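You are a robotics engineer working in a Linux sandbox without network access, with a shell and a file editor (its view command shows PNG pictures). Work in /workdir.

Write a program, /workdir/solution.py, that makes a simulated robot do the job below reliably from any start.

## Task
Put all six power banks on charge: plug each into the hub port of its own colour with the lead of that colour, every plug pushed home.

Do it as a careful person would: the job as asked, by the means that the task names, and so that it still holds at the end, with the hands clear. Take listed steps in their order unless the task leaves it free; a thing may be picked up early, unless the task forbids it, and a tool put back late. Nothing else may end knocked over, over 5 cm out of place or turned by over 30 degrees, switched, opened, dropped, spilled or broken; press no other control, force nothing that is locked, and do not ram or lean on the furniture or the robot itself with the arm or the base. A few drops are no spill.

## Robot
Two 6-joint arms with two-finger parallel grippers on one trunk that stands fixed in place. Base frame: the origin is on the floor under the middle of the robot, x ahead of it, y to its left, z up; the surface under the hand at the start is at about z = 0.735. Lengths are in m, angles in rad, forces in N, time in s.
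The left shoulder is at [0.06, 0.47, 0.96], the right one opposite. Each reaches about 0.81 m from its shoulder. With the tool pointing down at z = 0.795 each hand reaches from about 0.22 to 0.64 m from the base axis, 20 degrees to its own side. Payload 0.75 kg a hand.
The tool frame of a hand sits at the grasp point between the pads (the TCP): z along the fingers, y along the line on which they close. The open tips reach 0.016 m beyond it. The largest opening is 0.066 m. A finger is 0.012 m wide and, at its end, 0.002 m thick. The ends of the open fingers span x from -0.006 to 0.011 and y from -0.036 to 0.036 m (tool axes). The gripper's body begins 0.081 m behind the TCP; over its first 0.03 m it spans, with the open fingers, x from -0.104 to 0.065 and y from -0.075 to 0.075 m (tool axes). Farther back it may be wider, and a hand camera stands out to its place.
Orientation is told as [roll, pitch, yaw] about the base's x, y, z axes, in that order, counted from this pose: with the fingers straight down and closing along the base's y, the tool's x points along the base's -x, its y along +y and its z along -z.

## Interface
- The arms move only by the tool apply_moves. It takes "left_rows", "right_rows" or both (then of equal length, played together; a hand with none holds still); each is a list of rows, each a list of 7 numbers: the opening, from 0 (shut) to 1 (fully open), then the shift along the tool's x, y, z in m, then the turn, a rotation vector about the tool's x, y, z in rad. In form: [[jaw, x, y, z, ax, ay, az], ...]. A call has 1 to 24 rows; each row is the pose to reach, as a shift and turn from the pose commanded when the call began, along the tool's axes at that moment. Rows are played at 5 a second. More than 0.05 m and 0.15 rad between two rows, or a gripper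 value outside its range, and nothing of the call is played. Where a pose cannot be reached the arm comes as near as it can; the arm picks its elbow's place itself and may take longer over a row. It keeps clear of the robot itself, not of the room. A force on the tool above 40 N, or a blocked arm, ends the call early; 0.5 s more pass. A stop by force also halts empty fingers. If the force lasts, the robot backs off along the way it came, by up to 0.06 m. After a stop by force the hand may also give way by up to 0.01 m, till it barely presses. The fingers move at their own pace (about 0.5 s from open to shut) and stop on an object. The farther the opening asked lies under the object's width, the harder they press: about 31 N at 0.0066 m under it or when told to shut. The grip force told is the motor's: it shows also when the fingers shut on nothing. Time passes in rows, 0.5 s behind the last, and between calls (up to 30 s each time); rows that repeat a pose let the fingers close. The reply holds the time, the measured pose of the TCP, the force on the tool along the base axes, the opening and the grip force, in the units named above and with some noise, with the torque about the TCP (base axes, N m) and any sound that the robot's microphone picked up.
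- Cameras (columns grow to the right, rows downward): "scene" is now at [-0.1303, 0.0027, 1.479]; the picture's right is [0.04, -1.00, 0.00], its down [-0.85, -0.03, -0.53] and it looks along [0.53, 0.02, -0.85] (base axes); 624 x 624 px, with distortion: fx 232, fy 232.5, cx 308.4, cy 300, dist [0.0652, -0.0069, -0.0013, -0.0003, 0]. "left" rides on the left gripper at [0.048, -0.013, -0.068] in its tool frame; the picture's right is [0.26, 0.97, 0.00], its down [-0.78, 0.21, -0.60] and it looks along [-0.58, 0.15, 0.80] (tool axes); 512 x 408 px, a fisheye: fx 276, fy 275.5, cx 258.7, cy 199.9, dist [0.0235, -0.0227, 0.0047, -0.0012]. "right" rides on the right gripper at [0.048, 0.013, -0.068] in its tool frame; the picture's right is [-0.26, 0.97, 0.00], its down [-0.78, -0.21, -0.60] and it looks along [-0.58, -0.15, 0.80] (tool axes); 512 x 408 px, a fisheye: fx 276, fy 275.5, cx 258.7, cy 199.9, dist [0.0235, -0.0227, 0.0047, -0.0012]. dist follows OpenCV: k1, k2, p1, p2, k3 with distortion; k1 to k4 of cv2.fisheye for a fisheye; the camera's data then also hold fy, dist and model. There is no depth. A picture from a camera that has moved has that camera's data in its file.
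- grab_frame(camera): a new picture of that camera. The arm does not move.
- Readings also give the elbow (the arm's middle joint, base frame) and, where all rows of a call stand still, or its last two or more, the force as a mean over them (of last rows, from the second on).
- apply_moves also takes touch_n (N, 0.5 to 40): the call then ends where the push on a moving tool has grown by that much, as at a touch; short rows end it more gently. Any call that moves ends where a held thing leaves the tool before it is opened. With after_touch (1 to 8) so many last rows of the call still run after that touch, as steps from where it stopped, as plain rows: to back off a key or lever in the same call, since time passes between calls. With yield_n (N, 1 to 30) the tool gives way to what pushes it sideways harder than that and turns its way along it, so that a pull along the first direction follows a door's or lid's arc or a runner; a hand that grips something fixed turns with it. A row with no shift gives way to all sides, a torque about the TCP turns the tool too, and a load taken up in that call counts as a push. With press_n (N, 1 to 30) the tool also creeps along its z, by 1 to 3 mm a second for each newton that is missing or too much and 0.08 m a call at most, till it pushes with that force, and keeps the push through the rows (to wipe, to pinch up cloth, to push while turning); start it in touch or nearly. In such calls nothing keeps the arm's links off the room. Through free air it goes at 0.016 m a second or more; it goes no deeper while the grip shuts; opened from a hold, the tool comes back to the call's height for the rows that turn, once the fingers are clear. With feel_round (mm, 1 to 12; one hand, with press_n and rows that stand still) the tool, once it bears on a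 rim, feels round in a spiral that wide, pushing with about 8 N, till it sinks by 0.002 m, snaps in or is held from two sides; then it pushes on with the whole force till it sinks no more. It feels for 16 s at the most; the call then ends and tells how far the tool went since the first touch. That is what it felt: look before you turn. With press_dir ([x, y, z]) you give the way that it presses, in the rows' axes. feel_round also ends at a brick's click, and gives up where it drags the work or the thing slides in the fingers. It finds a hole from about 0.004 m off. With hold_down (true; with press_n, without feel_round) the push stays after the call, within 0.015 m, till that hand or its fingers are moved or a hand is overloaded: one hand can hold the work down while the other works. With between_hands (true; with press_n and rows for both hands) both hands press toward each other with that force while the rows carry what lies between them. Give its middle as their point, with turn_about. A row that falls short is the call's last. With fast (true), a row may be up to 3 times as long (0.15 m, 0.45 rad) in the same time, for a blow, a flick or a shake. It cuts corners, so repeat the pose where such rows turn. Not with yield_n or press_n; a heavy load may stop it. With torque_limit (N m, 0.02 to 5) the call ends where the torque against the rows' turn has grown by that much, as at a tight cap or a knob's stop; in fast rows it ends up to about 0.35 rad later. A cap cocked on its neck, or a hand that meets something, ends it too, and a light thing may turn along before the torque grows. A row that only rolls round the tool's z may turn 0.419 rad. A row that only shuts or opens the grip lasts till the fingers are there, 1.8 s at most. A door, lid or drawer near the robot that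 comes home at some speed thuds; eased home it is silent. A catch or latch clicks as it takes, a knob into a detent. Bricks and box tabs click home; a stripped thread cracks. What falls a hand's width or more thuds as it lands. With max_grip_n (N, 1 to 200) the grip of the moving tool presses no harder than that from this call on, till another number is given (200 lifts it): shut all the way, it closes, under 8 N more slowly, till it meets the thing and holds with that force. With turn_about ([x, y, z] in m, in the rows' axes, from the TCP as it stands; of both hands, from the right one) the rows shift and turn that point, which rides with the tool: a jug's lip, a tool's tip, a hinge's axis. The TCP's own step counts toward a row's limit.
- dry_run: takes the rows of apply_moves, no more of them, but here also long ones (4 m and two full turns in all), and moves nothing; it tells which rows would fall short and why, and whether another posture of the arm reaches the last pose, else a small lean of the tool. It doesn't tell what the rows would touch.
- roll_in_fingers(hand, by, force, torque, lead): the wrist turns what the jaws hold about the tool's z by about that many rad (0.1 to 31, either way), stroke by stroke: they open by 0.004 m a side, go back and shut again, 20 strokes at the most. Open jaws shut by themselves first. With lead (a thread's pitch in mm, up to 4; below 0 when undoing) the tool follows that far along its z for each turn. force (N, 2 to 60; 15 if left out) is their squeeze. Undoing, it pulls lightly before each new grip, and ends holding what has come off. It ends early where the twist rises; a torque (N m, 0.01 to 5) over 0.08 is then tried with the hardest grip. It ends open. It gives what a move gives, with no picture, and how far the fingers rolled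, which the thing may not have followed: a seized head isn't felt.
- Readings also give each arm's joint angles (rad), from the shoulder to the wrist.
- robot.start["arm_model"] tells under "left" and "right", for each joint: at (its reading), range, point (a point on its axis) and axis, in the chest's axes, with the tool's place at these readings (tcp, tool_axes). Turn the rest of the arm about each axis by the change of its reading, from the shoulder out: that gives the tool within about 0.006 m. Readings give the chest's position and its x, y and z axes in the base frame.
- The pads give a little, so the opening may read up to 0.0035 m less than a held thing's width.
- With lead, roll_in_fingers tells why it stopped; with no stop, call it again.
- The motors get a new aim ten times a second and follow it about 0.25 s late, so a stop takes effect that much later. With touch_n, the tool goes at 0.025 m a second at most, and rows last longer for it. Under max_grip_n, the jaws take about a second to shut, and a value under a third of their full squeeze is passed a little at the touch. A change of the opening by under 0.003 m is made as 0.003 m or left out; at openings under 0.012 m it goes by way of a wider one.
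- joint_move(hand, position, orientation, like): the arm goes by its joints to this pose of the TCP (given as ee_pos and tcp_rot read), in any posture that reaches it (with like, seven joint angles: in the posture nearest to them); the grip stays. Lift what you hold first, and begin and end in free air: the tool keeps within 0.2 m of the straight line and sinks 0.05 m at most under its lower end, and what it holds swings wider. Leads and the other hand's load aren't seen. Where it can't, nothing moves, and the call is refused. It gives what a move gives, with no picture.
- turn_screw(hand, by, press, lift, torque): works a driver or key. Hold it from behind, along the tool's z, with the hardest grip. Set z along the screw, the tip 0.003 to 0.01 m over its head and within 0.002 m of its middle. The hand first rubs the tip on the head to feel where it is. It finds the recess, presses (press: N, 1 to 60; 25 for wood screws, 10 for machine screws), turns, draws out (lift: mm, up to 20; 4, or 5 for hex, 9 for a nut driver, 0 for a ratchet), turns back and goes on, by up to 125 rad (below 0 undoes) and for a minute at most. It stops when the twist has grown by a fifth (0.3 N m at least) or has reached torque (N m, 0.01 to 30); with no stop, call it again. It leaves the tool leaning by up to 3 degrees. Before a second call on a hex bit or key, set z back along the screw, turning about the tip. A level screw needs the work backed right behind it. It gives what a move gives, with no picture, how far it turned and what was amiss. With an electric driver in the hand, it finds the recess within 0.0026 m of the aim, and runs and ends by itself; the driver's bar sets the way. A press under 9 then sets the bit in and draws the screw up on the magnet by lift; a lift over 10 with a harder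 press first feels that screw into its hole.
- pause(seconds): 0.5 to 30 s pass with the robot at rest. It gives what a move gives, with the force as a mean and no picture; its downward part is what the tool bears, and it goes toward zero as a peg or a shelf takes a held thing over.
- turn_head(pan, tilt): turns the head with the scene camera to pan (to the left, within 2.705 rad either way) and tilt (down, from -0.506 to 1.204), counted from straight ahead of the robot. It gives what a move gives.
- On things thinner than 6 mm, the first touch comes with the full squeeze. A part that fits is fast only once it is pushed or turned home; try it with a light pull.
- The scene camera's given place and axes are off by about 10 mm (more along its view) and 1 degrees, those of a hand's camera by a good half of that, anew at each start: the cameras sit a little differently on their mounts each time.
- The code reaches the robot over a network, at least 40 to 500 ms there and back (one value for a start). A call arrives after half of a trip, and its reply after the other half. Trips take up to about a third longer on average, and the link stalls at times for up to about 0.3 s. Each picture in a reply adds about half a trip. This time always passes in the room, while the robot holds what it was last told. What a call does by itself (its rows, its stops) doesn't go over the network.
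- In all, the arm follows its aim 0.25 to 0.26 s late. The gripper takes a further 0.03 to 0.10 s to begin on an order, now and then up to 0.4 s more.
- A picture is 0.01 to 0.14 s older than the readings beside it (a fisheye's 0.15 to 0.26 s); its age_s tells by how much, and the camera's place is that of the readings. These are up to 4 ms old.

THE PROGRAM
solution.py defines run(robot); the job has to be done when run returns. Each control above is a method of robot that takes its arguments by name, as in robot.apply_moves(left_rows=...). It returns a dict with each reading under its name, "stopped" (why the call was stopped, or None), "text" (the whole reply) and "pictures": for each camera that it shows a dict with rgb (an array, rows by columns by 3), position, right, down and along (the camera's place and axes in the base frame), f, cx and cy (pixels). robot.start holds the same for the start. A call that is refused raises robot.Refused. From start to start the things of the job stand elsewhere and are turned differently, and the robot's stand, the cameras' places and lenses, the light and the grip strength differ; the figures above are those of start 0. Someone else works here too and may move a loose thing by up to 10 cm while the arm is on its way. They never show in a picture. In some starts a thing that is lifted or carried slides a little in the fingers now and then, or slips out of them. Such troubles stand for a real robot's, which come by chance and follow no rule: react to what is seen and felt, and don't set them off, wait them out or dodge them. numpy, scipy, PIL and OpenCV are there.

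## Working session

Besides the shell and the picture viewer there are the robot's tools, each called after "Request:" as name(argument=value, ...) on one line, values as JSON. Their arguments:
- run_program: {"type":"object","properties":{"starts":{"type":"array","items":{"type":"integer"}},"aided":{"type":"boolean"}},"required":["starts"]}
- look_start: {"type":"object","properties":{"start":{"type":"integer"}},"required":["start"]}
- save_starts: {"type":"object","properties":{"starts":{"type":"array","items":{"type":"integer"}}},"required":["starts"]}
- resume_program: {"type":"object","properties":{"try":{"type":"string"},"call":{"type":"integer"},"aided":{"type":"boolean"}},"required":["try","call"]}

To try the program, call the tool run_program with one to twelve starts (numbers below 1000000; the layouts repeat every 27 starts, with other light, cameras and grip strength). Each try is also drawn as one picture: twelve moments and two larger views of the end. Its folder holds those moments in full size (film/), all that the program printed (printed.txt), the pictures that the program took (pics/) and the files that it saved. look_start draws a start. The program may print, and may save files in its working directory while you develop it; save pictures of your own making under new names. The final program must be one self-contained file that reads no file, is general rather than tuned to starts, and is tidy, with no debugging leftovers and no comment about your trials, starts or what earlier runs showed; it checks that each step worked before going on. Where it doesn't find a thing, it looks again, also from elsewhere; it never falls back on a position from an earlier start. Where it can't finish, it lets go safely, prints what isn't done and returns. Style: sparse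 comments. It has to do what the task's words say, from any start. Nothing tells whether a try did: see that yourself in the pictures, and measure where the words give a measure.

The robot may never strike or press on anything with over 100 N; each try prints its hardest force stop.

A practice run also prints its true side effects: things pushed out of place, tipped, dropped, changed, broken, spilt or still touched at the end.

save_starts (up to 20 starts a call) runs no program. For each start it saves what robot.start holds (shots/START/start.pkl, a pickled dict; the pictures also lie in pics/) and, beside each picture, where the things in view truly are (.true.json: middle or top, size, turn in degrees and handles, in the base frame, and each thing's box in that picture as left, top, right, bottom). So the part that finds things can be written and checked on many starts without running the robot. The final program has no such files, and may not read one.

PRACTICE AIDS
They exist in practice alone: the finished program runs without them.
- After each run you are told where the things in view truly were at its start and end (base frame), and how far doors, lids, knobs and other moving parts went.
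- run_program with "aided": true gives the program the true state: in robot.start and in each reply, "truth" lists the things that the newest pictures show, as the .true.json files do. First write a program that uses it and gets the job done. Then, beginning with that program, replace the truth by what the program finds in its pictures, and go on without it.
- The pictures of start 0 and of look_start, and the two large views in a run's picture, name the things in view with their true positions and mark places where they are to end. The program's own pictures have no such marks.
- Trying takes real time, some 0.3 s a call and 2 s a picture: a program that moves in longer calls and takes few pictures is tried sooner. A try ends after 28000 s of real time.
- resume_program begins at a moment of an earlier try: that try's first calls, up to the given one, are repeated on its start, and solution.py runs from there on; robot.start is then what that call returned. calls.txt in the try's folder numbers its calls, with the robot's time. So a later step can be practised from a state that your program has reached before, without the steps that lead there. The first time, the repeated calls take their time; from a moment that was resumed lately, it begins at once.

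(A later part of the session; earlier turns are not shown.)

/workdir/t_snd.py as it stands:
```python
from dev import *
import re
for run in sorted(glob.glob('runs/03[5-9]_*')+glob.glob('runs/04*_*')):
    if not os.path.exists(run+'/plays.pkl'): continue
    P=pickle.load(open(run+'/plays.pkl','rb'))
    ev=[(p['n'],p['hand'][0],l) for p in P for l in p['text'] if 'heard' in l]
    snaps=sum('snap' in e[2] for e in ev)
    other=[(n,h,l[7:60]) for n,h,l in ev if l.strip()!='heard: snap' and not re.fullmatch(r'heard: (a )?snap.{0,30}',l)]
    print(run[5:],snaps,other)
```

```bash
cd /workdir; ls; python3 summ.py 050_start157 -q | head -150
```

```text
an1.py
an10.py
an11.py
an12.py
an13.py
an2.py
an3.py
an4.py
an5.py
an6.py
an7.py
an8.py
an9.py
ba0.py
ba1.py
ba2.py
ba3.py
ba4.py
build.py
cam.py
colstat.py
dev.py
e1.py
e2.py
e3.py
e4.py
e5.py
e6.py
e7.py
ed.py
edge0.py
exp1.py
exp2.py
exp3.py
exp4.py
exp5.py
exp6.py
final.py
fing0.py
fing1.py
fing2.py
kin.py
lay.py
lib0.py
lint.py
mont.py
pics
plat.py
res.py
runs
shots
solution.py
src
start0
summ.py
t_al.py
t_brace.py
t_brace2.py
t_close.py
t_cord.py
t_cord2.py
t_cord3.py
t_end.py
t_f.py
t_f2.py
t_feas.py
t_ferry.py
t_g2.py
t_gl.py
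t_gl2.py
t_gl3.py
t_guard.py
t_hold.py
t_hook.py
t_hub.py
t_land.py
t_lay.py
t_line.py
t_lu.py
t_m.py
t_mask.py
t_near.py
t_out.py
t_ov.py
t_ov2.py
t_ov3.py
t_ov4.py
t_ov5.py
t_p.py
t_pl.py
t_plan.py
t_plat.py
t_plat2.py
t_plat3.py
t_plat4.py
t_play.py
t_port.py
t_port2.py
t_post.py
t_roll.py
t_seat.py
t_side.py
t_slide.py
t_snd.py
t_st.py
t_stop.py
t_v.py
t_w.py
t_w2.py
t_w3.py
t_w4.py
t_w5.py
t_y.py
tmp
v1.py
w0.py
x_hair.py
x_plat.py
x_plat2.py
xferry.py
xlib.py
== 050_start157
 !! [24] EDGE [254. 248.]
 L56T  !! [49] NOTE yellow is in the lane of red
 L56T  L55T [53] FERRY yellow right 27 [-50 -52] -0 !! [56] something is in the way of the right hand
 L55T  !! [63] NOTE yellow is in the lane of red
 L57T [65] FERRY yellow right 28 [-50 -52] -0 -8,1 0.90 width 1.4 STEP yW
 L55T [96] FERRY red left 27 [-65 79] -17 -3,-7 0.94 width 2.2 STEP rW
 L56T [279] FERRY green left 28 [-65 -33] -0 -6,-6 0.88 width 2.7 STEP gW
 L56T [300] FERRY green right 28 [-50 -48] -0 -2,1 0.96 width 2.2 STEP gW
 L56T [394] FERRY blue right 28 [ -65 -104] -17 -1,6 0.95 width 2.1 STEP bW
 L55T [417] bW c0.00 r 0.45: m1 !! [421] NOTE sidestep 0.111 0.039 [0. 0. 0.]
 n.87 o.91 al3 push<16.0,10.2>* seat(61,1.00,0.2) HOME bW
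 L55T [488] FERRY pink right 27 [ -65 -160] -17 -5,3 0.98 width 2.0 STEP pW
[683] wW c1.50 r 0.35 T RELAY: m.90 n.67 o.72 STEP wW
 !! [722] could not follow the white cord
 seat(52,1.00,-0.1) seat(51,1.00,0.2) seat(45,0.85,0.2) !! [748] could not follow the white cord
 seat(52,0.98,-0.1) seat(50,1.00,0.5) seat(46,0.87,0.1) !! [778] could not follow the white cord
 seat(52,1.00,-0.1) seat(47,0.92,0.6) seat(45,0.85,0.2) !! [808] found no grip on the white cord
 seat(52,1.00,-0.1) seat(50,1.00,0.3) seat(47,0.89,0.1) !! [834] found no grip on the white cord
 seat(52,1.00,-0.2) seat(47,0.92,0.6) seat(45,0.85,-0.) !! [864] found no grip on the white cord
 seat(52,0.98,-0.) seat(47,0.94,0.3) seat(45,0.85,0.2) !! [894] found no grip on the white cord
 seat(53,1.00,-0.1) seat(48,0.94,0.6) seat(45,0.85,0.) !! [924] found no grip on the white cord
 seat(52,1.00,-0.1) seat(48,0.94,0.5) seat(46,0.87,-0.1) !! [954] found no grip on the white cord
 seat(49,0.94,-0.2) seat(50,1.00,0.4) seat(44,0.85,-0.2) !! [980] found no grip on the white cord
 seat(51,0.98,-0.2) seat(49,0.98,0.5) seat(46,0.87,0.2) !! [1010] found no grip on the white cord
 seat(51,0.96,-0.3) seat(48,0.96,0.5) seat(45,0.85,0.2) !! [1040] found no grip on the white cord
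 seat(52,0.98,-0.2) seat(48,0.96,0.5) seat(45,0.87,0.2) !! [1066] found no grip on the white cord
 seat(51,0.98,-0.1) seat(48,0.96,0.4) seat(46,0.87,0.2) !! [1096] found no grip on the white cord
 seat(48,0.92,-0.3) seat(48,0.94,0.3) seat(44,0.85,0.1) !! [1118] found no grip on the white cord
 seat(50,0.96,-0.2) seat(49,0.96,0.4) seat(44,0.85,0.1) !! [1146] found no grip on the white cord
 seat(53,1.00,0.) seat(49,0.98,0.4) seat(46,0.87,0.) !! [1176] found no grip on the white cord
RESULT 11 home; tries 36 missing wW
```

```bash
cd /workdir; python3 t_snd.py | grep ^050; wc -l src/*.py; cat summ.py t_m.py t_p.py t_v.py
```

```text
   179 src/a_base.py
   137 src/b_fit.py
    73 src/b_hand.py
    98 src/c_station.py
   150 src/c_tplug.py
    83 src/c_ucord.py
   220 src/d_arm.py
    51 src/e_room.py
   335 src/f_plan.py
   950 src/g_job.py
     8 src/h_run.py
  2284 total
import sys,re,glob
def summ(f,only=False):
    out=[]; line=''; al=0; pushes=[]; gl=0
    def flush():
        nonlocal line,al,pushes
        if al: line+=' al%d'%al; al=0
        if pushes: line+=' push<%s,%s>%s'%(pushes[-1][0],pushes[-1][1],'*' if any(p[2] for p in pushes) else ''); pushes=[]
    for l in open(f):
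        calls=re.findall(r'\[(\d+)\]',l); t=re.sub(r'^(\[\d+\])+','',l).strip()
        if calls: n=calls[-1]
        if t.startswith('PLAN'):
            m=re.match(r'PLAN (\w+) (\w+) plug cost (\S+) (\w+) (\S+) (\w+) (dock|\S)',t); line+='[%s] %s%s c%s %s %s%s%s:'%(n,m[2][0],m[1][0].upper(),m[3],m[4][0],m[5],' T'*(m[6]=='True'),'' if m[7]=='dock' else ' RELAY')
        elif t.startswith(('mid','near','open')): line+=' '+t[0]+(t.split()[1][1:] if t.split()[1][0]=='0' else '1')
        elif re.match(r'al\d',t):
            if pushes: flush()
            al+=1
        elif t.startswith('push'):
            m=re.match(r'push (\S+) \[ *(\S+)',t); pushes.append((m[1],m[2],'snap' in t))
        elif t.startswith('seat'):
            flush(); m=re.search(r'p (\d+) (\S+) \[ *(\S+)',t); line+=' seat(%s,%s,%s)'%(m[1],m[2],m[3])
        elif t.startswith(('HOME','STEP')):
            flush(); w=t.split(); out.append(line+' '+w[0]+' '+w[2][0]+w[1][0].upper()); line=''
        elif t.startswith('EDGE') or 'ing again' in t or 'Traceback' in t or 'Error' in t or t.startswith('NOTE'):
            flush(); out.append(line+' !! [%s] '%n+t.replace('; trying again','')); line=''
        elif t.startswith(('TUG','AGAIN')): w=t.split(); line+='[%s] %s %s%s %s'%(n,w[0],w[2][0],w[1][0].upper(),' '.join(w[4:6]))
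        elif t.startswith('FERRY'): line+='[%s] '%n+re.sub(r'\.\d?| (?= )','',t)
        elif t.startswith('line'): line+=' L'+t.split()[2]+t.split()[3][0]+' '
        elif t.startswith('tug'): line+=' '+' '.join(t.split()[2:6])
        elif t.startswith('CHECKED'): out.append(line+' '+t); line=''
        elif t.startswith('SHORT'): flush(); line+=' '+t[:70]
        elif t.startswith('RESULT'): out.append(t)
        if 'SLID' in t: line+=' SLID'
    for l in out:
        if not only or not re.search(r'^( L\w+ )*\[\d+\] \w\w c\S+ \w \S+: m\S+ n\S+ o\S+ al\d push<[^>]*>\* seat\([^)]*\) HOME',l): print(l)
if __name__=='__main__':
    only='-q' in sys.argv
    for a in sys.argv[1:]:
        for d in sorted(glob.glob('runs/'+a+('*' if '_' not in a else ''))): print('==',d[5:]); summ(d+'/printed.txt',only)
from dev import *
ims=[]
for a in sys.argv[1:]:
    r,ns=a.split(':'); S=shots(r)
    for n in map(int,ns.split(',')):
        d=S[n]; getpic(d); im=np.ascontiguousarray(d['rgb'][::-1,::-1]); im=cv2.resize(im,(320,255),interpolation=cv2.INTER_AREA)
        cv2.putText(im,'%s %d %s'%(r,n,d['tag']),(3,14),0,0.45,(0,255,255),1); ims.append(im)
mont(ims,'tmp/a.png',5,1.0,flip=False)
import sys,glob,os,cv2,numpy as np
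from mont import mont
run=sorted(glob.glob('runs/'+sys.argv[1]+'*'))[0]; lo,hi=int(sys.argv[2]),int(sys.argv[3]); st=int(sys.argv[4]) if len(sys.argv)>4 else 1
F=sorted((int(os.path.basename(f).split('_')[0]),f) for f in glob.glob(run+'/pics/*.png'))
F=[x for x in F if lo<=x[0]<=hi][::st][:30]
ims=[]
for n,f in F:
    im=cv2.imread(f)[:,:,::-1]; im=np.ascontiguousarray(im[::-1,::-1]); im=cv2.resize(im,(256,204) if len(F)>12 else (384,306),interpolation=cv2.INTER_AREA)
    cv2.putText(im,os.path.basename(f)[:-4],(3,14),0,0.5,(0,255,255),1); ims.append(im)
mont(ims,'tmp/a.png',6 if len(F)>12 else 4,1.0,flip=False)
from dev import *
S=shots(sys.argv[1]); ns=[int(a) for a in sys.argv[2:]]
sheet(S,ns,'tmp/a.png',3,0.85)
```

```bash
cd /workdir; cat src/g_job.py | sed -n 1,330p
```

```text
# ---------------------------------------------------------------- the job

KEYS = [(colour, kind) for colour in range(6) for kind in (WIDE, NARROW)]
FORCES = (1.5, 4, 7, 9.5, 12, 14, 16, 18, 20, 22)
HARDEST = 28
BRACE = 13
MOVES = 7
SURE = 3  # a plug that hasn't snapped in counts as home only after hard pushes with at least so many grips
GUARD = 32
THREAD = 0.0003
TIP_OVER = 0.75
SLIPS = [(0, 0, 0), (0.004, 0, 0), (-0.004, 0, 0), (0, 0.003, 0), (0, -0.003, 0), (0, -0.006, 0), (0, 0, 0.2), (0, 0, -0.2), (0, 0, 0.45), (0, 0, -0.45)]
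Sighting = namedtuple("Sighting", "pose rank crowd")


def plug_outline(pic, X, kind, pad=0.0, grow=0):
    half = BODY[kind] / 2 + pad
    return pic.outline(put(X, corners((-BODY[kind][0] - BOOT[0] - pad, -half[1], -half[2]), (BLADE[kind][0] + pad, half[1], half[2]))), grow)


def crowding(pic, key, X, back):
    """How much of the room that the fingers need is taken by cords or plugs."""
    colour, kind = key
    x, half = -back * BODY[kind][0], girth(X, kind) / 2
    beside = lattice((x - 0.009, half + 0.001, -0.002), (x + 0.009, half + 0.011, -0.002), 0.001)
    uv = pic.pixels(put(righted(X), np.r_[beside, beside * (1, -1, 1)]))
    shown = pic.sees(uv) & ~pic.lookup(plug_outline(pic, X, kind, grow=2), uv)
    return float((pic.lookup(pic.clutter(), uv)[shown] > 0.5).sum() / max(shown.sum(), 100))


def level_hold(hold, kind):
    """The pads centre a plug and set it square; only its place between them and its pitch are free."""
    back = pose(-0.7 * BODY[kind][0] * EX)
    T = hold @ back
    ahead = T[:3, 0] * (1, 0, 1) / norm(T[[0, 2], 0])
    side = np.sign(T[1, 1]) * EY
    return pose(T[:3, 3] * (1, 0, 1), np.c_[ahead, side, np.cross(ahead, side)]) @ inv(back)


class Job:
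    def __init__(self, robot):
        self.robot, self.arms = robot, [Arm(robot, "left"), Arm(robot, "right")]
        self.arms[0].other, self.arms[1].other = self.arms[::-1]
        self.station, self.edge, self.bank_shift = None, 0.28, np.zeros(6)
        self.gripped, self.grip_width = None, 0.0
        self.seen, self.fresh, self.guess, self.hint, self.lines, self.spots = {}, set(), {}, {}, {}, {}
        self.last = None  #D
        self.offered, self.home, self.unsure, self.hooked = set(), set(), True, False
        self.tries, self.snags, self.fails, self.proof, self.tugs, self.tips = (Counter() for _ in range(6))
        self.moves, self.misses, self.landings, self.laid = Counter(), Counter(), Counter(), {key: [] for key in KEYS}

    def room(self, but=None):
        return Room(self.station, (self.home | self.offered) - {but}, self.edge)

    # ------------------------------------------------------------ getting about

    def rest_pose(self, arm):
        return upright((0.36, 0.5 * arm.side, 1.05))

    def travel(self, arm, goal, width, but=None):
        for other in self.arms:
            if other is not arm and norm(gap(other.tool, self.rest_pose(other))[:3]) > 0.05:
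                self.go(other, self.rest_pose(other), FULL)
        self.go(arm, goal, width, but)

    def go(self, arm, goal, width, but=None):
        if arm.adrift:
            self.rise(arm)
        way = free_way(arm, goal, max(width, arm.width), self.room(but))
        if way is None:
            raise Snag("found no way for the hand")
        if arm.tool[2, 3] < TABLE + 0.11 and len(way) > 1:
            arm.move(way.pop(0), rest=0)
        arm.move(*way, jaw=width, step=0.04)

    def recover(self):
        """Lets go of what is held, low over the table if it can, and brings the hands clear."""
        for arm in self.arms:
            arm.adrift |= bool(arm.tool[2, 3] < TABLE + 0.14)
            for step in (self.let_go, self.rise):
                try:
                    step(arm)
                except (Snag, self.robot.Refused):
                    pass

    def let_go(self, arm):
        if arm.jaw > 0:
            return
        try:
            over = put(inv(self.station), put(arm.tool, TIP * EZ))
            drop, beside = max(0, over[2] - 0.012), abs(over[1]) > 0.22
            # A hanging cord is laid out to one side; lowered straight down it would kink.
            aside = min(drop, 0.14) * (np.sign(over[1]) if beside else arm.side) * (arm.width < 0.0045)
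            if arm.width > THREAD and (over[0] < -0.035 or beside):
                arm.move(moved(arm.tool, aside * self.station[:3, 1] - drop * EZ), step=0.01, touch_n=20)
        finally:
            arm.open_to(arm.width + 0.01)

    def back_off(self, arm):
        """Draws the fingers back along their length, or as nearly so as the robot's body allows."""
        ways = [arm.tool @ pose(-0.035 * EZ), moved(arm.tool, 0.035 * EZ), moved(arm.tool, (0.012, 0, 0.033))]
        arm.move(ways[np.maximum(arm.strain(ways), 0.85).argmin()], step=0.012)

    def rise(self, arm):
        if arm.tool[2, 3] < TABLE + 0.14:
            self.back_off(arm)
            arm.move(eased(arm, moved(arm.tool, 0.03 * EX * (body_gap(arm.tool[None])[0] < 0.02)), 0.15))
        if arm.adrift:
            arm.swing(self.rest_pose(arm))

    # ------------------------------------------------------------ setting up

    def calibrate(self, arm):
        """Finds where the hand's camera sits, from pictures of the fingers."""
        for x, y, tilt in ((0.40, 0.40, 0), (0.40, 0.52, 0.2), (0.46, 0.46, 0.6)):
            arm.move(upright((x, y * arm.side, 0.96), 0, tilt))
            shots = []
            for width in (0.036, FULL):
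                arm.open_to(width)
                shots.append((arm.look(), arm.width))
            fit = fit_mount(shots, inv(arm.read) @ shots[-1][0].told)
            log('mount', arm.hand, show(inv(fit.pose)), '%.2f' % fit.share)  #D
            if fit.share > 0.8:
                arm.mount = inv(fit.pose)
                return arm.move(self.rest_pose(arm))
        raise Snag("could not find the fingers in their camera's picture")

    def fit_station(self, pic, S, pivot, sigma, rough):
        start = station_search(pic, S, pivot, sigma)[0] if rough else None
        views = [(pic, pic.cam, lambda M: station_edges(M, self.bank_shift, self.home))]
        return Fit(views, S, pivot, sigma, (8, 5, 3, 2, 1.5), start=start, groups=15, grow=0.4, slack=[(1 + k, EY, 0.0008) for k in range(6)])

    def sight_station(self, pic, rough):
        """The best fit of the station in a picture, from a pose that may be some centimetres off."""
        pivot, sigma, hidden, fits = pose(pic.cam[:3, 3]), np.r_[0.025, 0.025, 0.015, 0.06, 0.06, 0.07], pic.hidden, []
        for S in [rough] + [station_search(pic, rough, pivot, t * sigma, self.home)[0] for t in (1, 0.4)]:
            pic.hidden = hidden.copy()
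            self.hide_plugs(pic, S, self.room().plugs, 0.003)
            fits += [self.fit_station(pic, S, pivot, 0.5 * sigma, searched) for searched in (False, True)]
        return max(fits, key=lambda fit: fit.merit)

    def find_station(self):
        """Finds the hub, and squares each arm's readings with it."""
        for arm in self.arms:
            if self.station is not None:
                self.go(arm, self.rest_pose(arm), FULL)
        scene = Picture(self.robot.grab_frame(camera="scene")["pictures"]["scene"])
        score, rough = station_from_afar(scene)
        if score < 0.4:
            raise Snag("did not find the hub")
        self.station, views = rough, []
        for arm in self.arms:
            for x, y, z in ((-0.03, 0.15, 0.13), (-0.06, 0.17, 0.16), (-0.08, 0.12, 0.13)):
                self.travel(arm, eased(arm, upright(put(rough, (x, y * arm.side, z)), heading(rough), 0.5), 0), FULL)
                fit = self.sight_station(shot(arm, 'station'), rough)
                log('station', arm.hand, '%.2f %d' % (fit.share, fit.count), show(fit.pose), fit.slack * 1e3)  #D
                if fit.share > 0.75 - 0.01 * len(self.home) and fit.count > 70 - 2 * len(self.home):
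                    break
            else:
                raise Snag("could not make out the hub's ports")
            self.bank_shift += fit.slack
            views.append((arm.read, inv(fit.pose) @ arm.tool))
        read, local = (np.array([view[k][:2, 3] for view in views]) for k in (0, 1))
        yaw = wrap(np.arctan2(*(read[0] - read[1])[::-1]) - np.arctan2(*(local[0] - local[1])[::-1]))
        self.station = flat(*(read.mean(0) - rot(yaw * EZ)[:2, :2] @ local.mean(0)), TABLE, yaw)
        for arm, (read, local) in zip(self.arms, views):
            T = self.station @ local
            arm.skew, arm.shift = T[:3, :3] @ read[:3, :3].T, T[:3, 3] - read[:3, 3]
        self.unsure = False
        log('S', show(self.station), [(a.shift * 1e3, rotvec(a.skew) / DEG) for a in self.arms])  #D

    def find_edge(self):
        """The table's front edge is the last sharp rise in brightness on the way to the hub."""
        edges = []
        for y in self.station[1, 3] + np.array([0.08, -0.16]):
            pic, xs = self.view((0.25, y), 0.17, 'edge'), np.arange(0.16, self.station[0, 3] - 0.06, 0.002)
            light, seen = pic.from_above(pic.rgb[..., 2], xs, y + np.linspace(-0.05, 0.05, 41), TABLE)
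            rises = np.where(seen[4:] & seen[:-4], (light[4:] + 8) / (light[:-4] + 8), np.nan)
            sharp = (rises > 1.25).sum(1) > np.maximum(0.5 * np.isfinite(rises).sum(1), 8)
            edges.append(xs[1:-3][sharp].max(initial=PLATFORM[1][0] + 0.02))
        self.edge = max(edges)
        log('EDGE', np.array(edges) * 1e3)  #D

    # ------------------------------------------------------------ finding plugs

    def hide_plugs(self, pic, S, keys, pad):
        for key in keys:
            pic.hidden |= plug_outline(pic, S @ port(key), key[1], pad)

    def hide_hub(self, pic):
        for box in HUB:
            pic.hidden |= pic.outline(put(self.station, corners(np.maximum(box[0], (-1, -1, 0.004)), box[1])))
        self.hide_plugs(pic, self.station, self.room().plugs, 0.004)

    def anchor(self, pic):
        """Corrects a picture's camera pose by the hub, where enough of the hub is in view."""
        hidden = pic.hidden.copy()
        self.hide_plugs(pic, self.station, self.room().plugs, 0.002)
        if pic.sees(pic.pixels(put(self.station, PORT_EDGES[:, :3]))).sum() > 40:
            fit = self.fit_station(pic, self.station, pose(pic.cam[:3, 3]), np.repeat((0.007, 0.03), 3), True)
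            if fit.share > 0.7 and fit.count > 50:
                pic.cam = self.station @ inv(fit.pose) @ pic.cam
                SHOTS[-1]['cam'] = pic.cam  #D
        pic.hidden = hidden

    def view(self, spot, height, tag):
        """A picture of a place on the table, from above."""
        options = [(arm, upright((spot[0] - height * np.tan(tilt) + shift, spot[1], TABLE + height), 0, tilt))
                   for tilt, shift in ((0, 0), (-0.25, 0.02), (0.25, -0.01), (0.5, -0.02)) for arm in self.arms]
        costs = [max(arm.strain([T])[0], 0.6) + 0.01 * k + 0.05 * (arm.tool[2, 3] > 1) + (clearance([T], FULL, self.room())[0] < 0.015)
                 for k, (arm, T) in enumerate(options)]
        arm, T = options[np.argmin(costs)]
        self.travel(arm, eased(arm, T, 0), FULL)
        pic = shot(arm, tag)
        self.anchor(pic)
        return pic

    def glance(self, spot, height, colours):
        """Looks at a place and notes the loose plugs of these colours."""
        pic = self.view(spot, height, 'glance')
        self.hide_hub(pic)
        for colour in colours:
            kinds = [kind for kind in (WIDE, NARROW) if (colour, kind) not in self.room().plugs]
            for at in thick_spots(pic, colour, np.add(spot[:2], (0.04, 0)), 0.2) if kinds else ():
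                (score, X), kind = max(((plug_guess(pic, colour, kind, at), kind) for kind in kinds), key=lambda guess: guess[0][0])
                key, rank = (colour, kind), score - norm(X[:3, 3] - pic.cam[:3, 3])
                log('   saw', name(key), '%.2f' % score, X[:2, 3] * 1e3, '%.0f' % (heading(X) / DEG))  #D
                self.hint[colour] = max(self.hint.get(colour, (-1,)), (rank, *at))
                if score > 0.55 and (key not in self.fresh or rank > self.seen[key].rank or rank > 0.55 and norm(X[:2, 3] - self.guess[key]) > 0.035):
                    self.seen[key] = Sighting(X, rank, min(crowding(pic, key, X, back) for back in (0.45, 0.7)))
                    self.guess[key] = X[:2, 3]
                    self.fresh.add(key)
        return pic

    def viewpoints(self):
        y, near = self.station[1, 3], max(self.edge + 0.08, 0.31)
        side = [(near, 0.2), (near, 0.42), (near + 0.14, 0.45), (near + 0.28, 0.46), (near + 0.28, 0.3), (near + 0.14, 0.28)]
        return [np.array([x, y + sign * dy]) for sign in (1, -1) for x, dy in side] + [np.array([near, y])]

    def clear_view(self, key):
        return key in self.fresh and self.seen[key].rank > 0.5

    def survey(self):
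        for spot in self.viewpoints():
            colours = {key[0] for key in KEYS if key not in self.home and not self.clear_view(key)}
            own = {colour for colour in colours if (colour < 3) == (spot[1] > self.station[1, 3])}
            if own:
                self.glance(spot, 0.17, own)

    def locate(self, keys):
        """Looks for a lead's loose plugs where the first of them should be, and then all over the table."""
        key = keys[0]
        self.fresh -= set(keys)
        self.hint.pop(key[0], None)
        guess = self.guess.get(key, put(self.station, (0, 0.3 if key[0] < 3 else -0.3, 0))[:2])
        spots = sorted(self.viewpoints(), key=lambda spot: norm(spot - guess))
        if len(keys) == 1:
            spots = [spot for spot in spots if norm(spot - (self.station @ port(mate(key)))[:2, 3]) < CORD + 0.05]
        spots, done = [guess - (0.025, 0)] + spots, []
        while spots and not self.clear_view(key) and (len(done) < 4 or not self.fresh & set(keys)):
            rank, *at = self.hint.get(key[0], (0, 0, 0))
            closer = [at + np.array(shift) for shift in ((-0.015, 0), (-0.04, 0.035), (-0.04, -0.035)) if rank > 0.15]
            closer = [spot for spot in closer if all(norm(spot - other) > 0.025 for other in done)]
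            done.append(closer[0] if closer else spots.pop(0))
            self.glance(done[-1], 0.14 if closer or len(done) == 1 else 0.17, {key[0]})
        for key in set(keys) - self.fresh:
            self.seen.pop(key, None)

    # ------------------------------------------------------------ choosing the next step

    def loose(self, colour):
        """A lead's plugs that aren't home, the left one first, so that the other stays on the side that is still free."""
        def cost(key):
            if key not in self.seen:
                return 1
            here, there = (put(inv(self.station) @ self.seen.get(k, self.seen[key]).pose, -0.02 * EX) for k in (key, mate(key)))
            return 0.25 * (here[1] < there[1]) + 0.1 * self.fails[key] + 0.07 * self.tips[key] * on_side(self.seen[key].pose)
        return sorted((key for key in KEYS if key[0] == colour and key not in self.home), key=cost)

    def queue(self):
        """The unfinished leads from left to right; one that gives much trouble waits till the others are done."""
        return sorted((colour for colour in range(6) if self.loose(colour) and self.tries[colour] < 36),
                      key=lambda colour: self.snags[colour] // 6 + self.tries[colour] // 22)

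    def unplugged(self):
        """The leads that lie on the table with both ends."""
        return [colour for colour in range(6) if all(key[0] != colour for key in self.room().plugs)]

    def footprint(self, colour):
        """Points on the table where a lead lies."""
        keys, plugs = [(colour, WIDE), (colour, NARROW)], self.room().plugs
        if plugs >= set(keys):
            return put(self.station, lattice((-0.13, PORT_Y[colour] - 0.06, 0), (0, PORT_Y[colour] + 0.01, 0), 0.015))
        poses = [self.station @ port(key) if key in plugs else self.seen[key].pose for key in keys if key in plugs or key in self.seen]
        length = 0.04 if colour in self.lines else HAIRPIN
        return np.vstack([put(X, np.outer(np.arange(0.01, -length, -0.01), EX)) for X in poses] + [self.lines.get(colour, np.zeros((0, 3)))])

    def taken(self, colour):
        return np.vstack([np.full((1, 3), 9.0)] + [self.footprint(other) for other in range(6) if other != colour])

    def movable(self):
        return [colour for colour in self.unplugged() if self.moves[colour] < MOVES - 3]

    def comes_near(self, colour, line):
        """Whether a lead may touch this line; one that hasn't been found may lie anywhere."""
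        points = self.footprint(colour)
        return not len(points) or KDTree(line).query(points)[0].min() < (0.02 if colour in self.lines else 0.05)

    def in_lane(self, colour):
        """The other loose leads that lie where this one is to go."""
        gaps = {other: box_gap(put(inv(self.station), self.footprint(other)) * (1, 1, 0), *lane(colour)) for other in self.movable()}
        return [other for other in gaps if other != colour and (gaps[other] < 0.002).any()]

    def neat(self, colour):
        """Whether both plugs of a lead lie flat, side by side and free, and not to the left of their berth."""
        keys = self.loose(colour)
        if not self.fresh >= set(keys):
            return False
        left, right = (inv(self.station) @ self.seen[key].pose for key in keys)
        flat_out = all(abs(heading(X)) < 1.45 and not on_side(X) for X in (left, right)) and (inv(right) @ left)[1, 3] > 0.02
        return flat_out and left[1, 3] < berth(colour)[1] + 0.06 and all(self.seen[key].crowd < 0.08 for key in keys)

    def off_berth(self, colour, X):
        return norm((inv(self.station) @ X)[:2, 3] - berth(colour))

    def berthed(self, colour):
        return self.neat(colour) and self.off_berth(colour, self.seen[self.loose(colour)[0]].pose) < 0.07
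```

```bash
cd /workdir; cat src/g_job.py | sed -n 330,650p
```

```text
    def plan(self, key):
        """A plug on its side is tipped over as it is put down, each time the other way round if both ways are open."""
        X, room, taken = self.seen[key].pose, self.room(), self.taken(key[0])
        if mate(key) in self.seen and mate(key) not in room.plugs:
            taken = np.r_[taken, put(self.seen[mate(key)].pose, PLUG_POINTS)]
        relay = lambda roll: plan_relay(self.arms, key, X, room, taken, self.laid[key], roll)
        if on_side(X):
            roll = TIP_OVER * (-1) ** self.tips[key]
            return relay(roll) or relay(-roll)
        direct = plan_direct(self.arms, key, X, room)
        cost = direct.cost + 2.2 * askew(X) if direct else np.inf
        other = relay(0) if cost > 1.2 + 1.5 * len(self.laid[key]) else None
        return other if other and other.cost + 0.3 < cost else direct

    # ------------------------------------------------------------ taking and carrying

    def approach(self, key, plan, X):
        """Brings the open hand near a plug and takes a picture."""
        grip, width = grip_pose(X, key[1], plan.tilt, plan.turned), girth(X, key[1]) + SPARE
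        width = 0.04 if clearance([moved(grip, 0.012 * EZ)], 0.04, self.room(key))[0] > 0.008 else width
        self.travel(plan.arm, hover(grip), width, key)
        return shot(plan.arm, 'mid')

    def confirmed(self, key, fit):
        log(' mid %.2f %d' % (fit.share, fit.count), show(fit.pose))  #D
        if fit.share < 0.55 or fit.count < 20:
            raise Snag(f"the {name(key)} is not where it was")
        return fit.pose

    def come_down(self, arm, key, goal):
        """Lowers the open hand and takes a picture.  Next to a finished lead it comes from the side, lest a finger get into its loop."""
        finished = [colour for colour in range(6) if not self.loose(colour)]
        x, y, _ = put(inv(self.station) @ goal, TIP * EZ)
        apart = min(PORT_Y[finished] - y, default=1)
        way_in = lambda aside: x < 0 and apart > 0.03 and key not in self.offered and sidelong_way(arm, goal, aside, self.room(key))
        way = apart < 0.115 and way_in(0.15 - apart) or [moved(goal, 0.012 * EZ), goal]
        for aside in (max(0.17 - apart, 0.05), max(0.2 - apart, 0.08), None):
            arm.move(*way, step=0.02 if len(way) > 2 else 0.03)
            pic = shot(arm, 'near')
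            if len(way) > 2: log('NOTE sidestep %.3f %.3f' % (apart, norm(gap(*way[:2])[:3])), between_fingers(pic, arm.mount, arm.width)[finished])  #D
            if between_fingers(pic, arm.mount, arm.width)[finished].max(initial=0) < 3:
                break
            log('NOTE hooked %.3f' % apart, between_fingers(pic, arm.mount, arm.width)[finished])  #D
            self.hooked, way = True, aside and way_in(aside)
            if not way:
                break
        return pic

    def pick(self, key, plan, X, back=0.7):
        """Takes a plug that the hand is near, and tells its pose in the tool's axes."""
        arm, kind, width, edgewise = plan.arm, key[1], girth(X, key[1]), on_side(X)
        above = lambda height: moved(grip_pose(X, kind, plan.tilt, plan.turned, back), height * EZ)
        pic = self.come_down(arm, key, above(0.012))
        fit = fit_plug(pic, key, X, (0.003, 0.003, 0.003, 0.04, 0.05, 0.04), [X, nudged(pic, key, X)])
        log(' near %.2f %d' % (fit.share, fit.count), show(fit.pose), back)  #D
        if fit.share < 0.5 or on_side(fit.pose) != edgewise:
            raise Snag(f"lost sight of the {name(key)}")
        X = fit.pose
        arm.settle(above(0.01), 0.0015, 0.008, jaw=width + SPARE)
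        arm.settle(above(0), 0.001, 0.007, step=0.005)
        log(' down', gap(above(0), arm.tool)[:3] * 1e3, arm.force)  #D
        pic = shot(arm, 'open')
        fit = fit_plug(pic, key, X, (0.0012, 0.001, 0.001, 0.02, 0.02, 0.02))
        if fit.share < 0.55:
            fit = fit_plug(pic, key, nudged(pic, key, X), (0.002, 0.001, 0.0015, 0.02, 0.02, 0.04))
        hold = inv(arm.tool) @ righted(fit.pose if fit.share > 0.55 else X)
        arm.open_to(0)
        log(' open %.2f %d' % (fit.share, fit.count), show(hold), 'width', arm.width)  #D
        if not -0.003 < arm.width - width < -0.0002:
            raise Snag(f"missed the {name(key)}")
        self.gripped, self.grip_width = level_hold(hold, kind), arm.width
        return self.gripped

    def check_grip(self, arm, key):
        if arm.width < self.grip_width - 0.0025:
            self.guess[key] = arm.tool[:2, 3]
            raise Snag(f"the {name(key)} slipped out of the fingers")

    def carry(self, key, plan, hold):
        arm, loose = plan.arm, mate(key) not in self.home
        start = arm.tool @ hold
        way = carry_way(arm, key, hold, start, plan.goal, self.room()) or [moved(arm.tool, 0.012 * EZ)] + plan.way[1:]
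        try:
            arm.move(*way[:-1], step=0.015, touch_n=GUARD)
        finally:
            self.guess[key] = arm.tool[:2, 3]
            self.lines.pop(key[0], None)
            if loose:
                self.guess[mate(key)] = towed(self.guess.get(mate(key), start[:2, 3]), [T @ hold for T in way[:-1]], key[1])
        self.check_grip(arm, key)
        log(' carried', arm.force, arm.width)  #D

    def lay_down(self, arm, key, hold, X):
        arm.settle(moved(X @ inv(hold), 0.003 * EZ), 0.002, step=0.012)
        self.offered.discard(key)
        self.release(arm)
        self.guess[key] = X[:2, 3]

    def release(self, arm):
        arm.open_to(arm.width + 0.011)
        self.back_off(arm)

    def take_cord(self, arm, colour, stretch, grip):
        """Grips a stretch of cord; tells by how much it lay off its expected place."""
        self.travel(arm, moved(grip, 0.03 * EZ), 0.03)
        pic, grid = shot(arm, 'hover'), np.array([(a, b, 0) for a, b in product(np.linspace(-0.025, 0.025, 51), repeat=2)])
        shown = pic.lookup(cv2.GaussianBlur(cv2.dilate(pic.maps[colour], np.ones((3, 3))), (0, 0), 2), pic.pixels(stretch + grid[:, None])).mean(1)
        k = (shown - 5 * np.linalg.norm(grid, axis=1)).argmax()
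        if shown[k] < 0.4:
            raise Snag(f"the {COLOURS[colour]} cord is not where it was")
        # A leaning hand keeps the cord by its lower finger; the upper one would pass over it.
        grip = moved(grip, grid[k] + grip[:3, 1] * (1, 1, 0) * np.clip(0.016 * grip[2, 1], -0.004, 0.004))
        arm.settle(moved(grip, 0.02 * EZ), 0.002, 0.01, jaw=CORD_JAW)
        arm.move(moved(grip, (0.007 + abs(grip[2, 1]) * CORD_JAW / 2) * EZ), step=0.005)
        for depth, width in ((0.012, 0.016), (0.003, 0.008), (0.003, 0)):
            arm.sink(depth)
            arm.open_to(width)
        log('  tug shift %.0f,%.0f %.2f width %.1f' % (*grid[k, :2] * 1e3, shown[k], arm.width * 1e3), gap(grip, arm.tool)[:3] * 1e3, arm.force)  #D
        arm.move(moved(arm.tool, 0.006 * EZ))
        if not THREAD < arm.width < 0.0045:
            raise Snag(f"missed the {COLOURS[colour]} cord")
        return grid[k]

    def study(self, colour, enough=lambda: False):
        """Looks at a loose lead as a whole; gives the picture and the line of its cord."""
        keys, best = [(colour, WIDE), (colour, NARROW)], (False, 0, None, ())
        for shift in ((-0.035, 0), (-0.06, 0), (-0.05, 0.04), (-0.05, -0.04)):
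            if not self.seen.keys() & keys:
                self.locate(keys)
            if not self.seen.keys() & keys:
                raise Snag(f"did not find the {COLOURS[colour]} lead")
            spot = self.footprint(colour).mean(0)[:2] + shift
            self.fresh -= set(keys)
            self.lines.pop(colour, None)
            pic = self.glance(spot, 0.17, self.unplugged())
            plugs = [(self.seen[key].pose, key[1]) for key in keys if key in self.fresh]
            if not plugs:
                self.locate(keys)
                continue
            line, whole = lead_line(pic, colour, plugs, self.edge)
            log('  line', COLOURS[colour], len(line), whole)  #D
            SHOTS[-1]['line'] = line  #D
            if whole:
                self.lines[colour] = line
            if whole and pic.sees(pic.pixels(line[middle(line)]), 8) or enough():
                return pic, line
            best = max(best, (whole, len(line), pic, line), key=lambda view: view[:2])
        return best[2:]

    def shift(self, colour, pic, line, direct=None, waiting=()):
        """Moves a loose lead toward its berth, or first a lead that lies on it; tells whether it found a way.

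        direct: a plan for plugging it in from where it lies, for the case that it can't be laid any nearer.
        """
        if len(line) < middle(line) + 5:
            return False
        others = [other for other in self.movable() if other not in (colour, *waiting)]
        top = lying_on(pic, colour, line, [other for other in others if self.comes_near(other, line)])
        if top is not None: log('NOTE', COLOURS[top], 'lies on', COLOURS[colour])  #D
        if top is not None and self.shift(top, *self.study(top), None, (colour, *waiting)):
            return True
        before = self.queue()[:self.queue().index(colour)] if colour in self.queue() else self.queue()
        taken = np.vstack([self.taken(colour)] + [put(self.station, lattice(*lane(other), 0.015)) for other in before])
        crowd = cord_crowding([pic], line) + np.random.default_rng(sum(self.tries.values())).random(len(line)) * min(0.1 * self.misses[colour], 0.3)
        ferries = top is None and self.misses[colour] % 3 < 2
        plan = ferries and plan_ferry(self.arms, line, crowd, *places(self.arms, colour, self.room(), taken), self.room())
        if plan and before and colour in self.spots and norm(gap(plan[3], self.spots[colour])[:3]) < 0.02:
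            return False
        key = self.loose(colour)[0]
        if direct and self.off_berth(colour, self.seen[key].pose) < (self.off_berth(colour, plan[3]) + 0.06 if plan else 0.2):
            self.bring(key, direct)
            return True
        pull = plan or self.plan_pull(colour, line[middle(line)])
        if pull:
            self.moves[colour] += 1
            self.misses[colour] += 1
            self.ferry(colour, line, *plan) if plan else self.bring(*pull)
            self.misses[colour] = 0
        return bool(pull)

    def plan_pull(self, colour, bend):
        """The plug by which to pull a lead a little way, and the plan for it."""
        poses = {key: self.seen[key].pose for key in self.loose(colour) if key in self.fresh}
        plans = [(key, plan_draw(self.arms, key, X, poses.get(mate(key), X), bend, self.room(), self.taken(colour))) for key, X in poses.items()]
        plans = [(key, plan) for key, plan in plans if plan and not on_side(poses[key]) and self.seen[key].crowd < 0.15]
        for key, plan in plans: log('NOTE draw', name(key), '%.2f %.2f' % (plan.cost, self.seen[key].crowd), (plan.goal - poses[key])[:2, 3] * 1e3, 'bend', bend * 1e3)  #D
        return min(plans, key=lambda pull: pull[1].cost + 10 * self.seen[pull[0]].crowd + self.fails[pull[0]], default=None)

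    def ferry(self, colour, line, arm, i, way, spot):
        log('FERRY', COLOURS[colour], arm.hand, i, (inv(self.station) @ spot)[:2, 3] * 1e3, '%.0f' % (heading(inv(self.station) @ spot) / DEG))  #D
        self.take_cord(arm, colour, line[i - 8:i + 9], way[0])
        self.lines.pop(colour, None)
        arm.move(moved(arm.tool, gap(*way[:2])[:3]), way[2], step=0.015, touch_n=GUARD)
        log('  lifted', gap(*way[:2])[:3] * 1e3, arm.force)  #D
        arm.move(way[3], step=0.02, rest=3)
        arm.move(*way[4:], step=0.01)
        slipped = arm.width < THREAD
        self.release(arm)
        self.last = (colour, WIDE)  #D
        for key, y in (((colour, WIDE), 0.028), ((colour, NARROW), -0.028)):
            self.seen[key], self.guess[key], self.fails[key] = Sighting(spot @ pose(y * EY), 0, 0), put(spot, y * EY)[:2], 0
            self.fresh.discard(key)
            self.laid[key].clear()
        if slipped:
            raise Snag(f"the {COLOURS[colour]} lead slipped out of the fingers")
        self.spots[colour] = spot
        self.landings[colour] += self.off_berth(colour, spot) < 0.05

    def find_cord(self, key):
        """Pictures of a lead, its cord's line from this plug's end on, and how many points at the start are only guessed."""
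        colour, kind = key
        from_mate = mate(key) in self.home and (key not in self.fresh or self.tugs[key] % 2)
        if from_mate:
            X = self.station @ port(mate(key))
            starts, ways = [boot_end(X, 1 - kind)], [-X[:3, 0]]
            front = put(self.station, (-0.06, port(mate(key))[1, 3], 0))[:2]
            spot = front + np.clip((self.guess.get(key, front) - front) / 2, -0.05, 0.05)
        elif key in self.fresh:
            X = self.seen[key].pose
            starts, ways, spot = [boot_end(X, kind)], [-X[:3, 0]], put(X, -0.08 * EX)[:2]
        elif colour in self.hint:
            spot = np.array(self.hint[colour][1:])
            ways = [rot(a * EZ)[0] for a in np.arange(24) * 15 * DEG]
            starts = [np.r_[spot, CORD_Z] + 0.015 * way for way in ways]
        else:
            raise Snag(f"did not find the {name(key)}")
        spot = spot + np.random.default_rng(self.tugs[key]).uniform(-0.01, 0.01, 2) * min(self.tugs[key] - 1, 3)
        pics = [self.view(spot + shift, 0.17, 'cord') for shift in ((-0.02, 0.055), (0.02, 0), (-0.02, -0.055), (-0.06, 0))]
        line = follow_cord(pics, colour, starts, ways, CORD if from_mate else 0.7 * CORD, self.edge)
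        log('  cord', 'from mate' * from_mate, len(line), put(inv(self.station), line[::5]).round(3).tolist())  #D
        if len(line) < (32 if from_mate and self.tugs[key] < 4 else 8):
            raise Snag(f"could not follow the {COLOURS[colour]} cord")
        if not from_mate:
            return pics, line, 0
        guessed = round(CORD / LINK) + 1 - len(line)
        return pics, np.r_[line, line[-1] + np.outer(np.arange(1, guessed + 1), (line[-1] - line[-4]) * (1, 1, 0) / 3)][::-1], guessed

    def tug(self, key):
        """Draws a plug that can't be gripped out into the open, by its cord."""
        self.tugs[key] += 1
        pics, line, guessed = self.find_cord(key)
        crowd = cord_crowding(pics, line) + np.random.default_rng(self.tugs[key]).random(len(line)) * min(0.3 * (self.tugs[key] - 1), 1)
        crowd[:guessed + 1] = np.inf
        plan = plan_tug(self.arms, key, line, self.room(), self.taken(key[0]), crowd)
        if plan is None:
            raise Snag(f"found no grip on the {COLOURS[key[0]]} cord")
        arm, i, way = plan
        log('TUG', name(key), arm.hand, i, show(inv(self.station) @ way[0]), 'by', (way[-1] - way[0])[:3, 3] * 1e3)  #D
        shift = self.take_cord(arm, key[0], line[max(i - 3, 0):i + 4], way[0])
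        way = [moved(T, shift) for T in way]
        arm.move(*way[1:], step=0.006, touch_n=GUARD)
        shot(arm, 'tugged')  #D
        self.release(arm)
        self.guess[key] = line[0, :2] + (way[-1] - way[0])[:2, 3]
        self.fails[key] = 0

    # ------------------------------------------------------------ plugging in

    def fit_hold(self, pic, arm, key, hold):
        """The plug's pose between the pads; where it doesn't fit well, a wider search shows whether it has slid."""
        X, last, hidden = arm.tool @ self.gripped, arm.tool @ hold, pic.hidden
        pic.hidden = finger_shadow(pic, arm.mount, arm.width, 0, (np.sign(arm.mount[1, 3]),))
        fit = kept = fit_plug(pic, key, X, (0.0012, 0.0003, 0.0012, 0.01, 0.05, 0.01), [last])
        if kept.share < 0.72:
            pivot = last @ pose(-0.7 * BODY[key[1]][0] * EX)
            starts = [pivot @ twist((x, 0, z, 0, pitch, 0)) @ inv(pivot) @ last for x, z, pitch in SLIPS]
            slid = fit_plug(pic, key, X, (0.004, 0.0003, 0.003, 0.01, 0.2, 0.01), starts)
            if slid.merit > kept.merit + 6:
                fit, self.gripped = slid, level_hold(inv(arm.tool) @ slid.pose, key[1])
        pic.hidden = hidden
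        self.holdinfo = 'p %d %.2f%s' % (fit.count, fit.share, ' SLID(%.2f)' % kept.share * (fit is not kept))  #D
        if fit.share < 0.38:
            raise Turned(f"the {name(key)} has turned in the fingers")
        return inv(arm.tool) @ fit.pose if fit.share > 0.45 else hold

    def fit_port(self, pic, key, S, rough):
        """The station's pose and the port's; a pose that was seen just before stands where the hand hides too much."""
        self.hide_plugs(pic, S, self.room(key).plugs, 0.002)
        sigma, fits = np.repeat((0.008, 0.015) if rough else (0.003, 0.006), 3), []
        for spread, searched in ((1, False), (1, True), (2.5, True)):
            fits.append(self.fit_station(pic, S, S @ port(key), spread * sigma, searched))
            fit = max(fits, key=lambda fit: fit.merit)
            if fit.share > 0.7 and (searched or not rough):
                break
        self.portinfo = 's %d %.2f' % (fit.count, fit.share)  #D
        shift = self.bank_shift
        if fit.share > 0.5 and fit.count >= np.interp(fit.share, (0.6, 0.9), (24, 14 if rough else 8)):
            S, shift = fit.pose, shift + fit.slack
        elif rough:
            log(self.portinfo)  #D
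            raise Hidden("could not make out the port")
        else: self.portinfo += ' WEAK'  #D
        return S, S @ port(key) @ pose(shift[key[0]] * (key[1] == NARROW) * EY)

    def fit_seated(self, pic, key):
        """The fit of a plug in its port, and its pose in the port's axes."""
        hidden = pic.hidden.copy()
        self.hide_plugs(pic, self.station, [key], 0.003)
        S, P = self.fit_port(pic, key, self.station, True)
        self.follow_hub(S, key)
        others = cv2.erode((np.delete(pic.maps, [key[0], WHITE], 0).max(0) > 0.5).astype(np.uint8), np.ones((3, 3)))
        pic.hidden = hidden | (cv2.dilate(others, np.ones((7, 7))) > 0)
        fit = fit_plug(pic, key, P, (0.005, 0.0005, 0.0005, 0.02, 0.04, 0.03), [P @ pose(-t * EX) for t in (0, 0.003, 0.006)], True)
        if fit.share < 0.75:
            starts = [P @ twist((-0.004, 0, 0, 0, pitch, yaw)) for pitch in (-0.25, -0.1, 0.1) for yaw in (-0.24, -0.12, 0, 0.12, 0.24)]
            askew = fit_plug(pic, key, P, (0.005, 0.001, 0.001, 0.05, 0.12, 0.15), starts, True)
            fit = askew if askew.merit > fit.merit + 8 else fit
        log('  seat', self.portinfo, 'p %d %.2f' % (fit.count, fit.share), show(inv(P) @ fit.pose))  #D
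        return fit, inv(P) @ fit.pose

    def follow_hub(self, S, key):
        """Shifts the station's pose toward a new sight of it; small differences are mostly the arm's own error."""
        old, new = self.station @ port(key), S @ port(key)
        T = between(old, new, np.interp(norm(gap(old, new)[:2]), (0.005, 0.015), (0.25, 0.85)))
        self.station = flat(*T[:2, 3], TABLE + port(key)[2, 3], heading(T)) @ inv(port(key))

    def sight(self, arm, key, hold, S, tag, rough=False):
        """The plug's pose in the hand, the station's pose and the port's, all from one picture."""
        self.check_grip(arm, key)
        pic = shot(arm, tag, 1)
```

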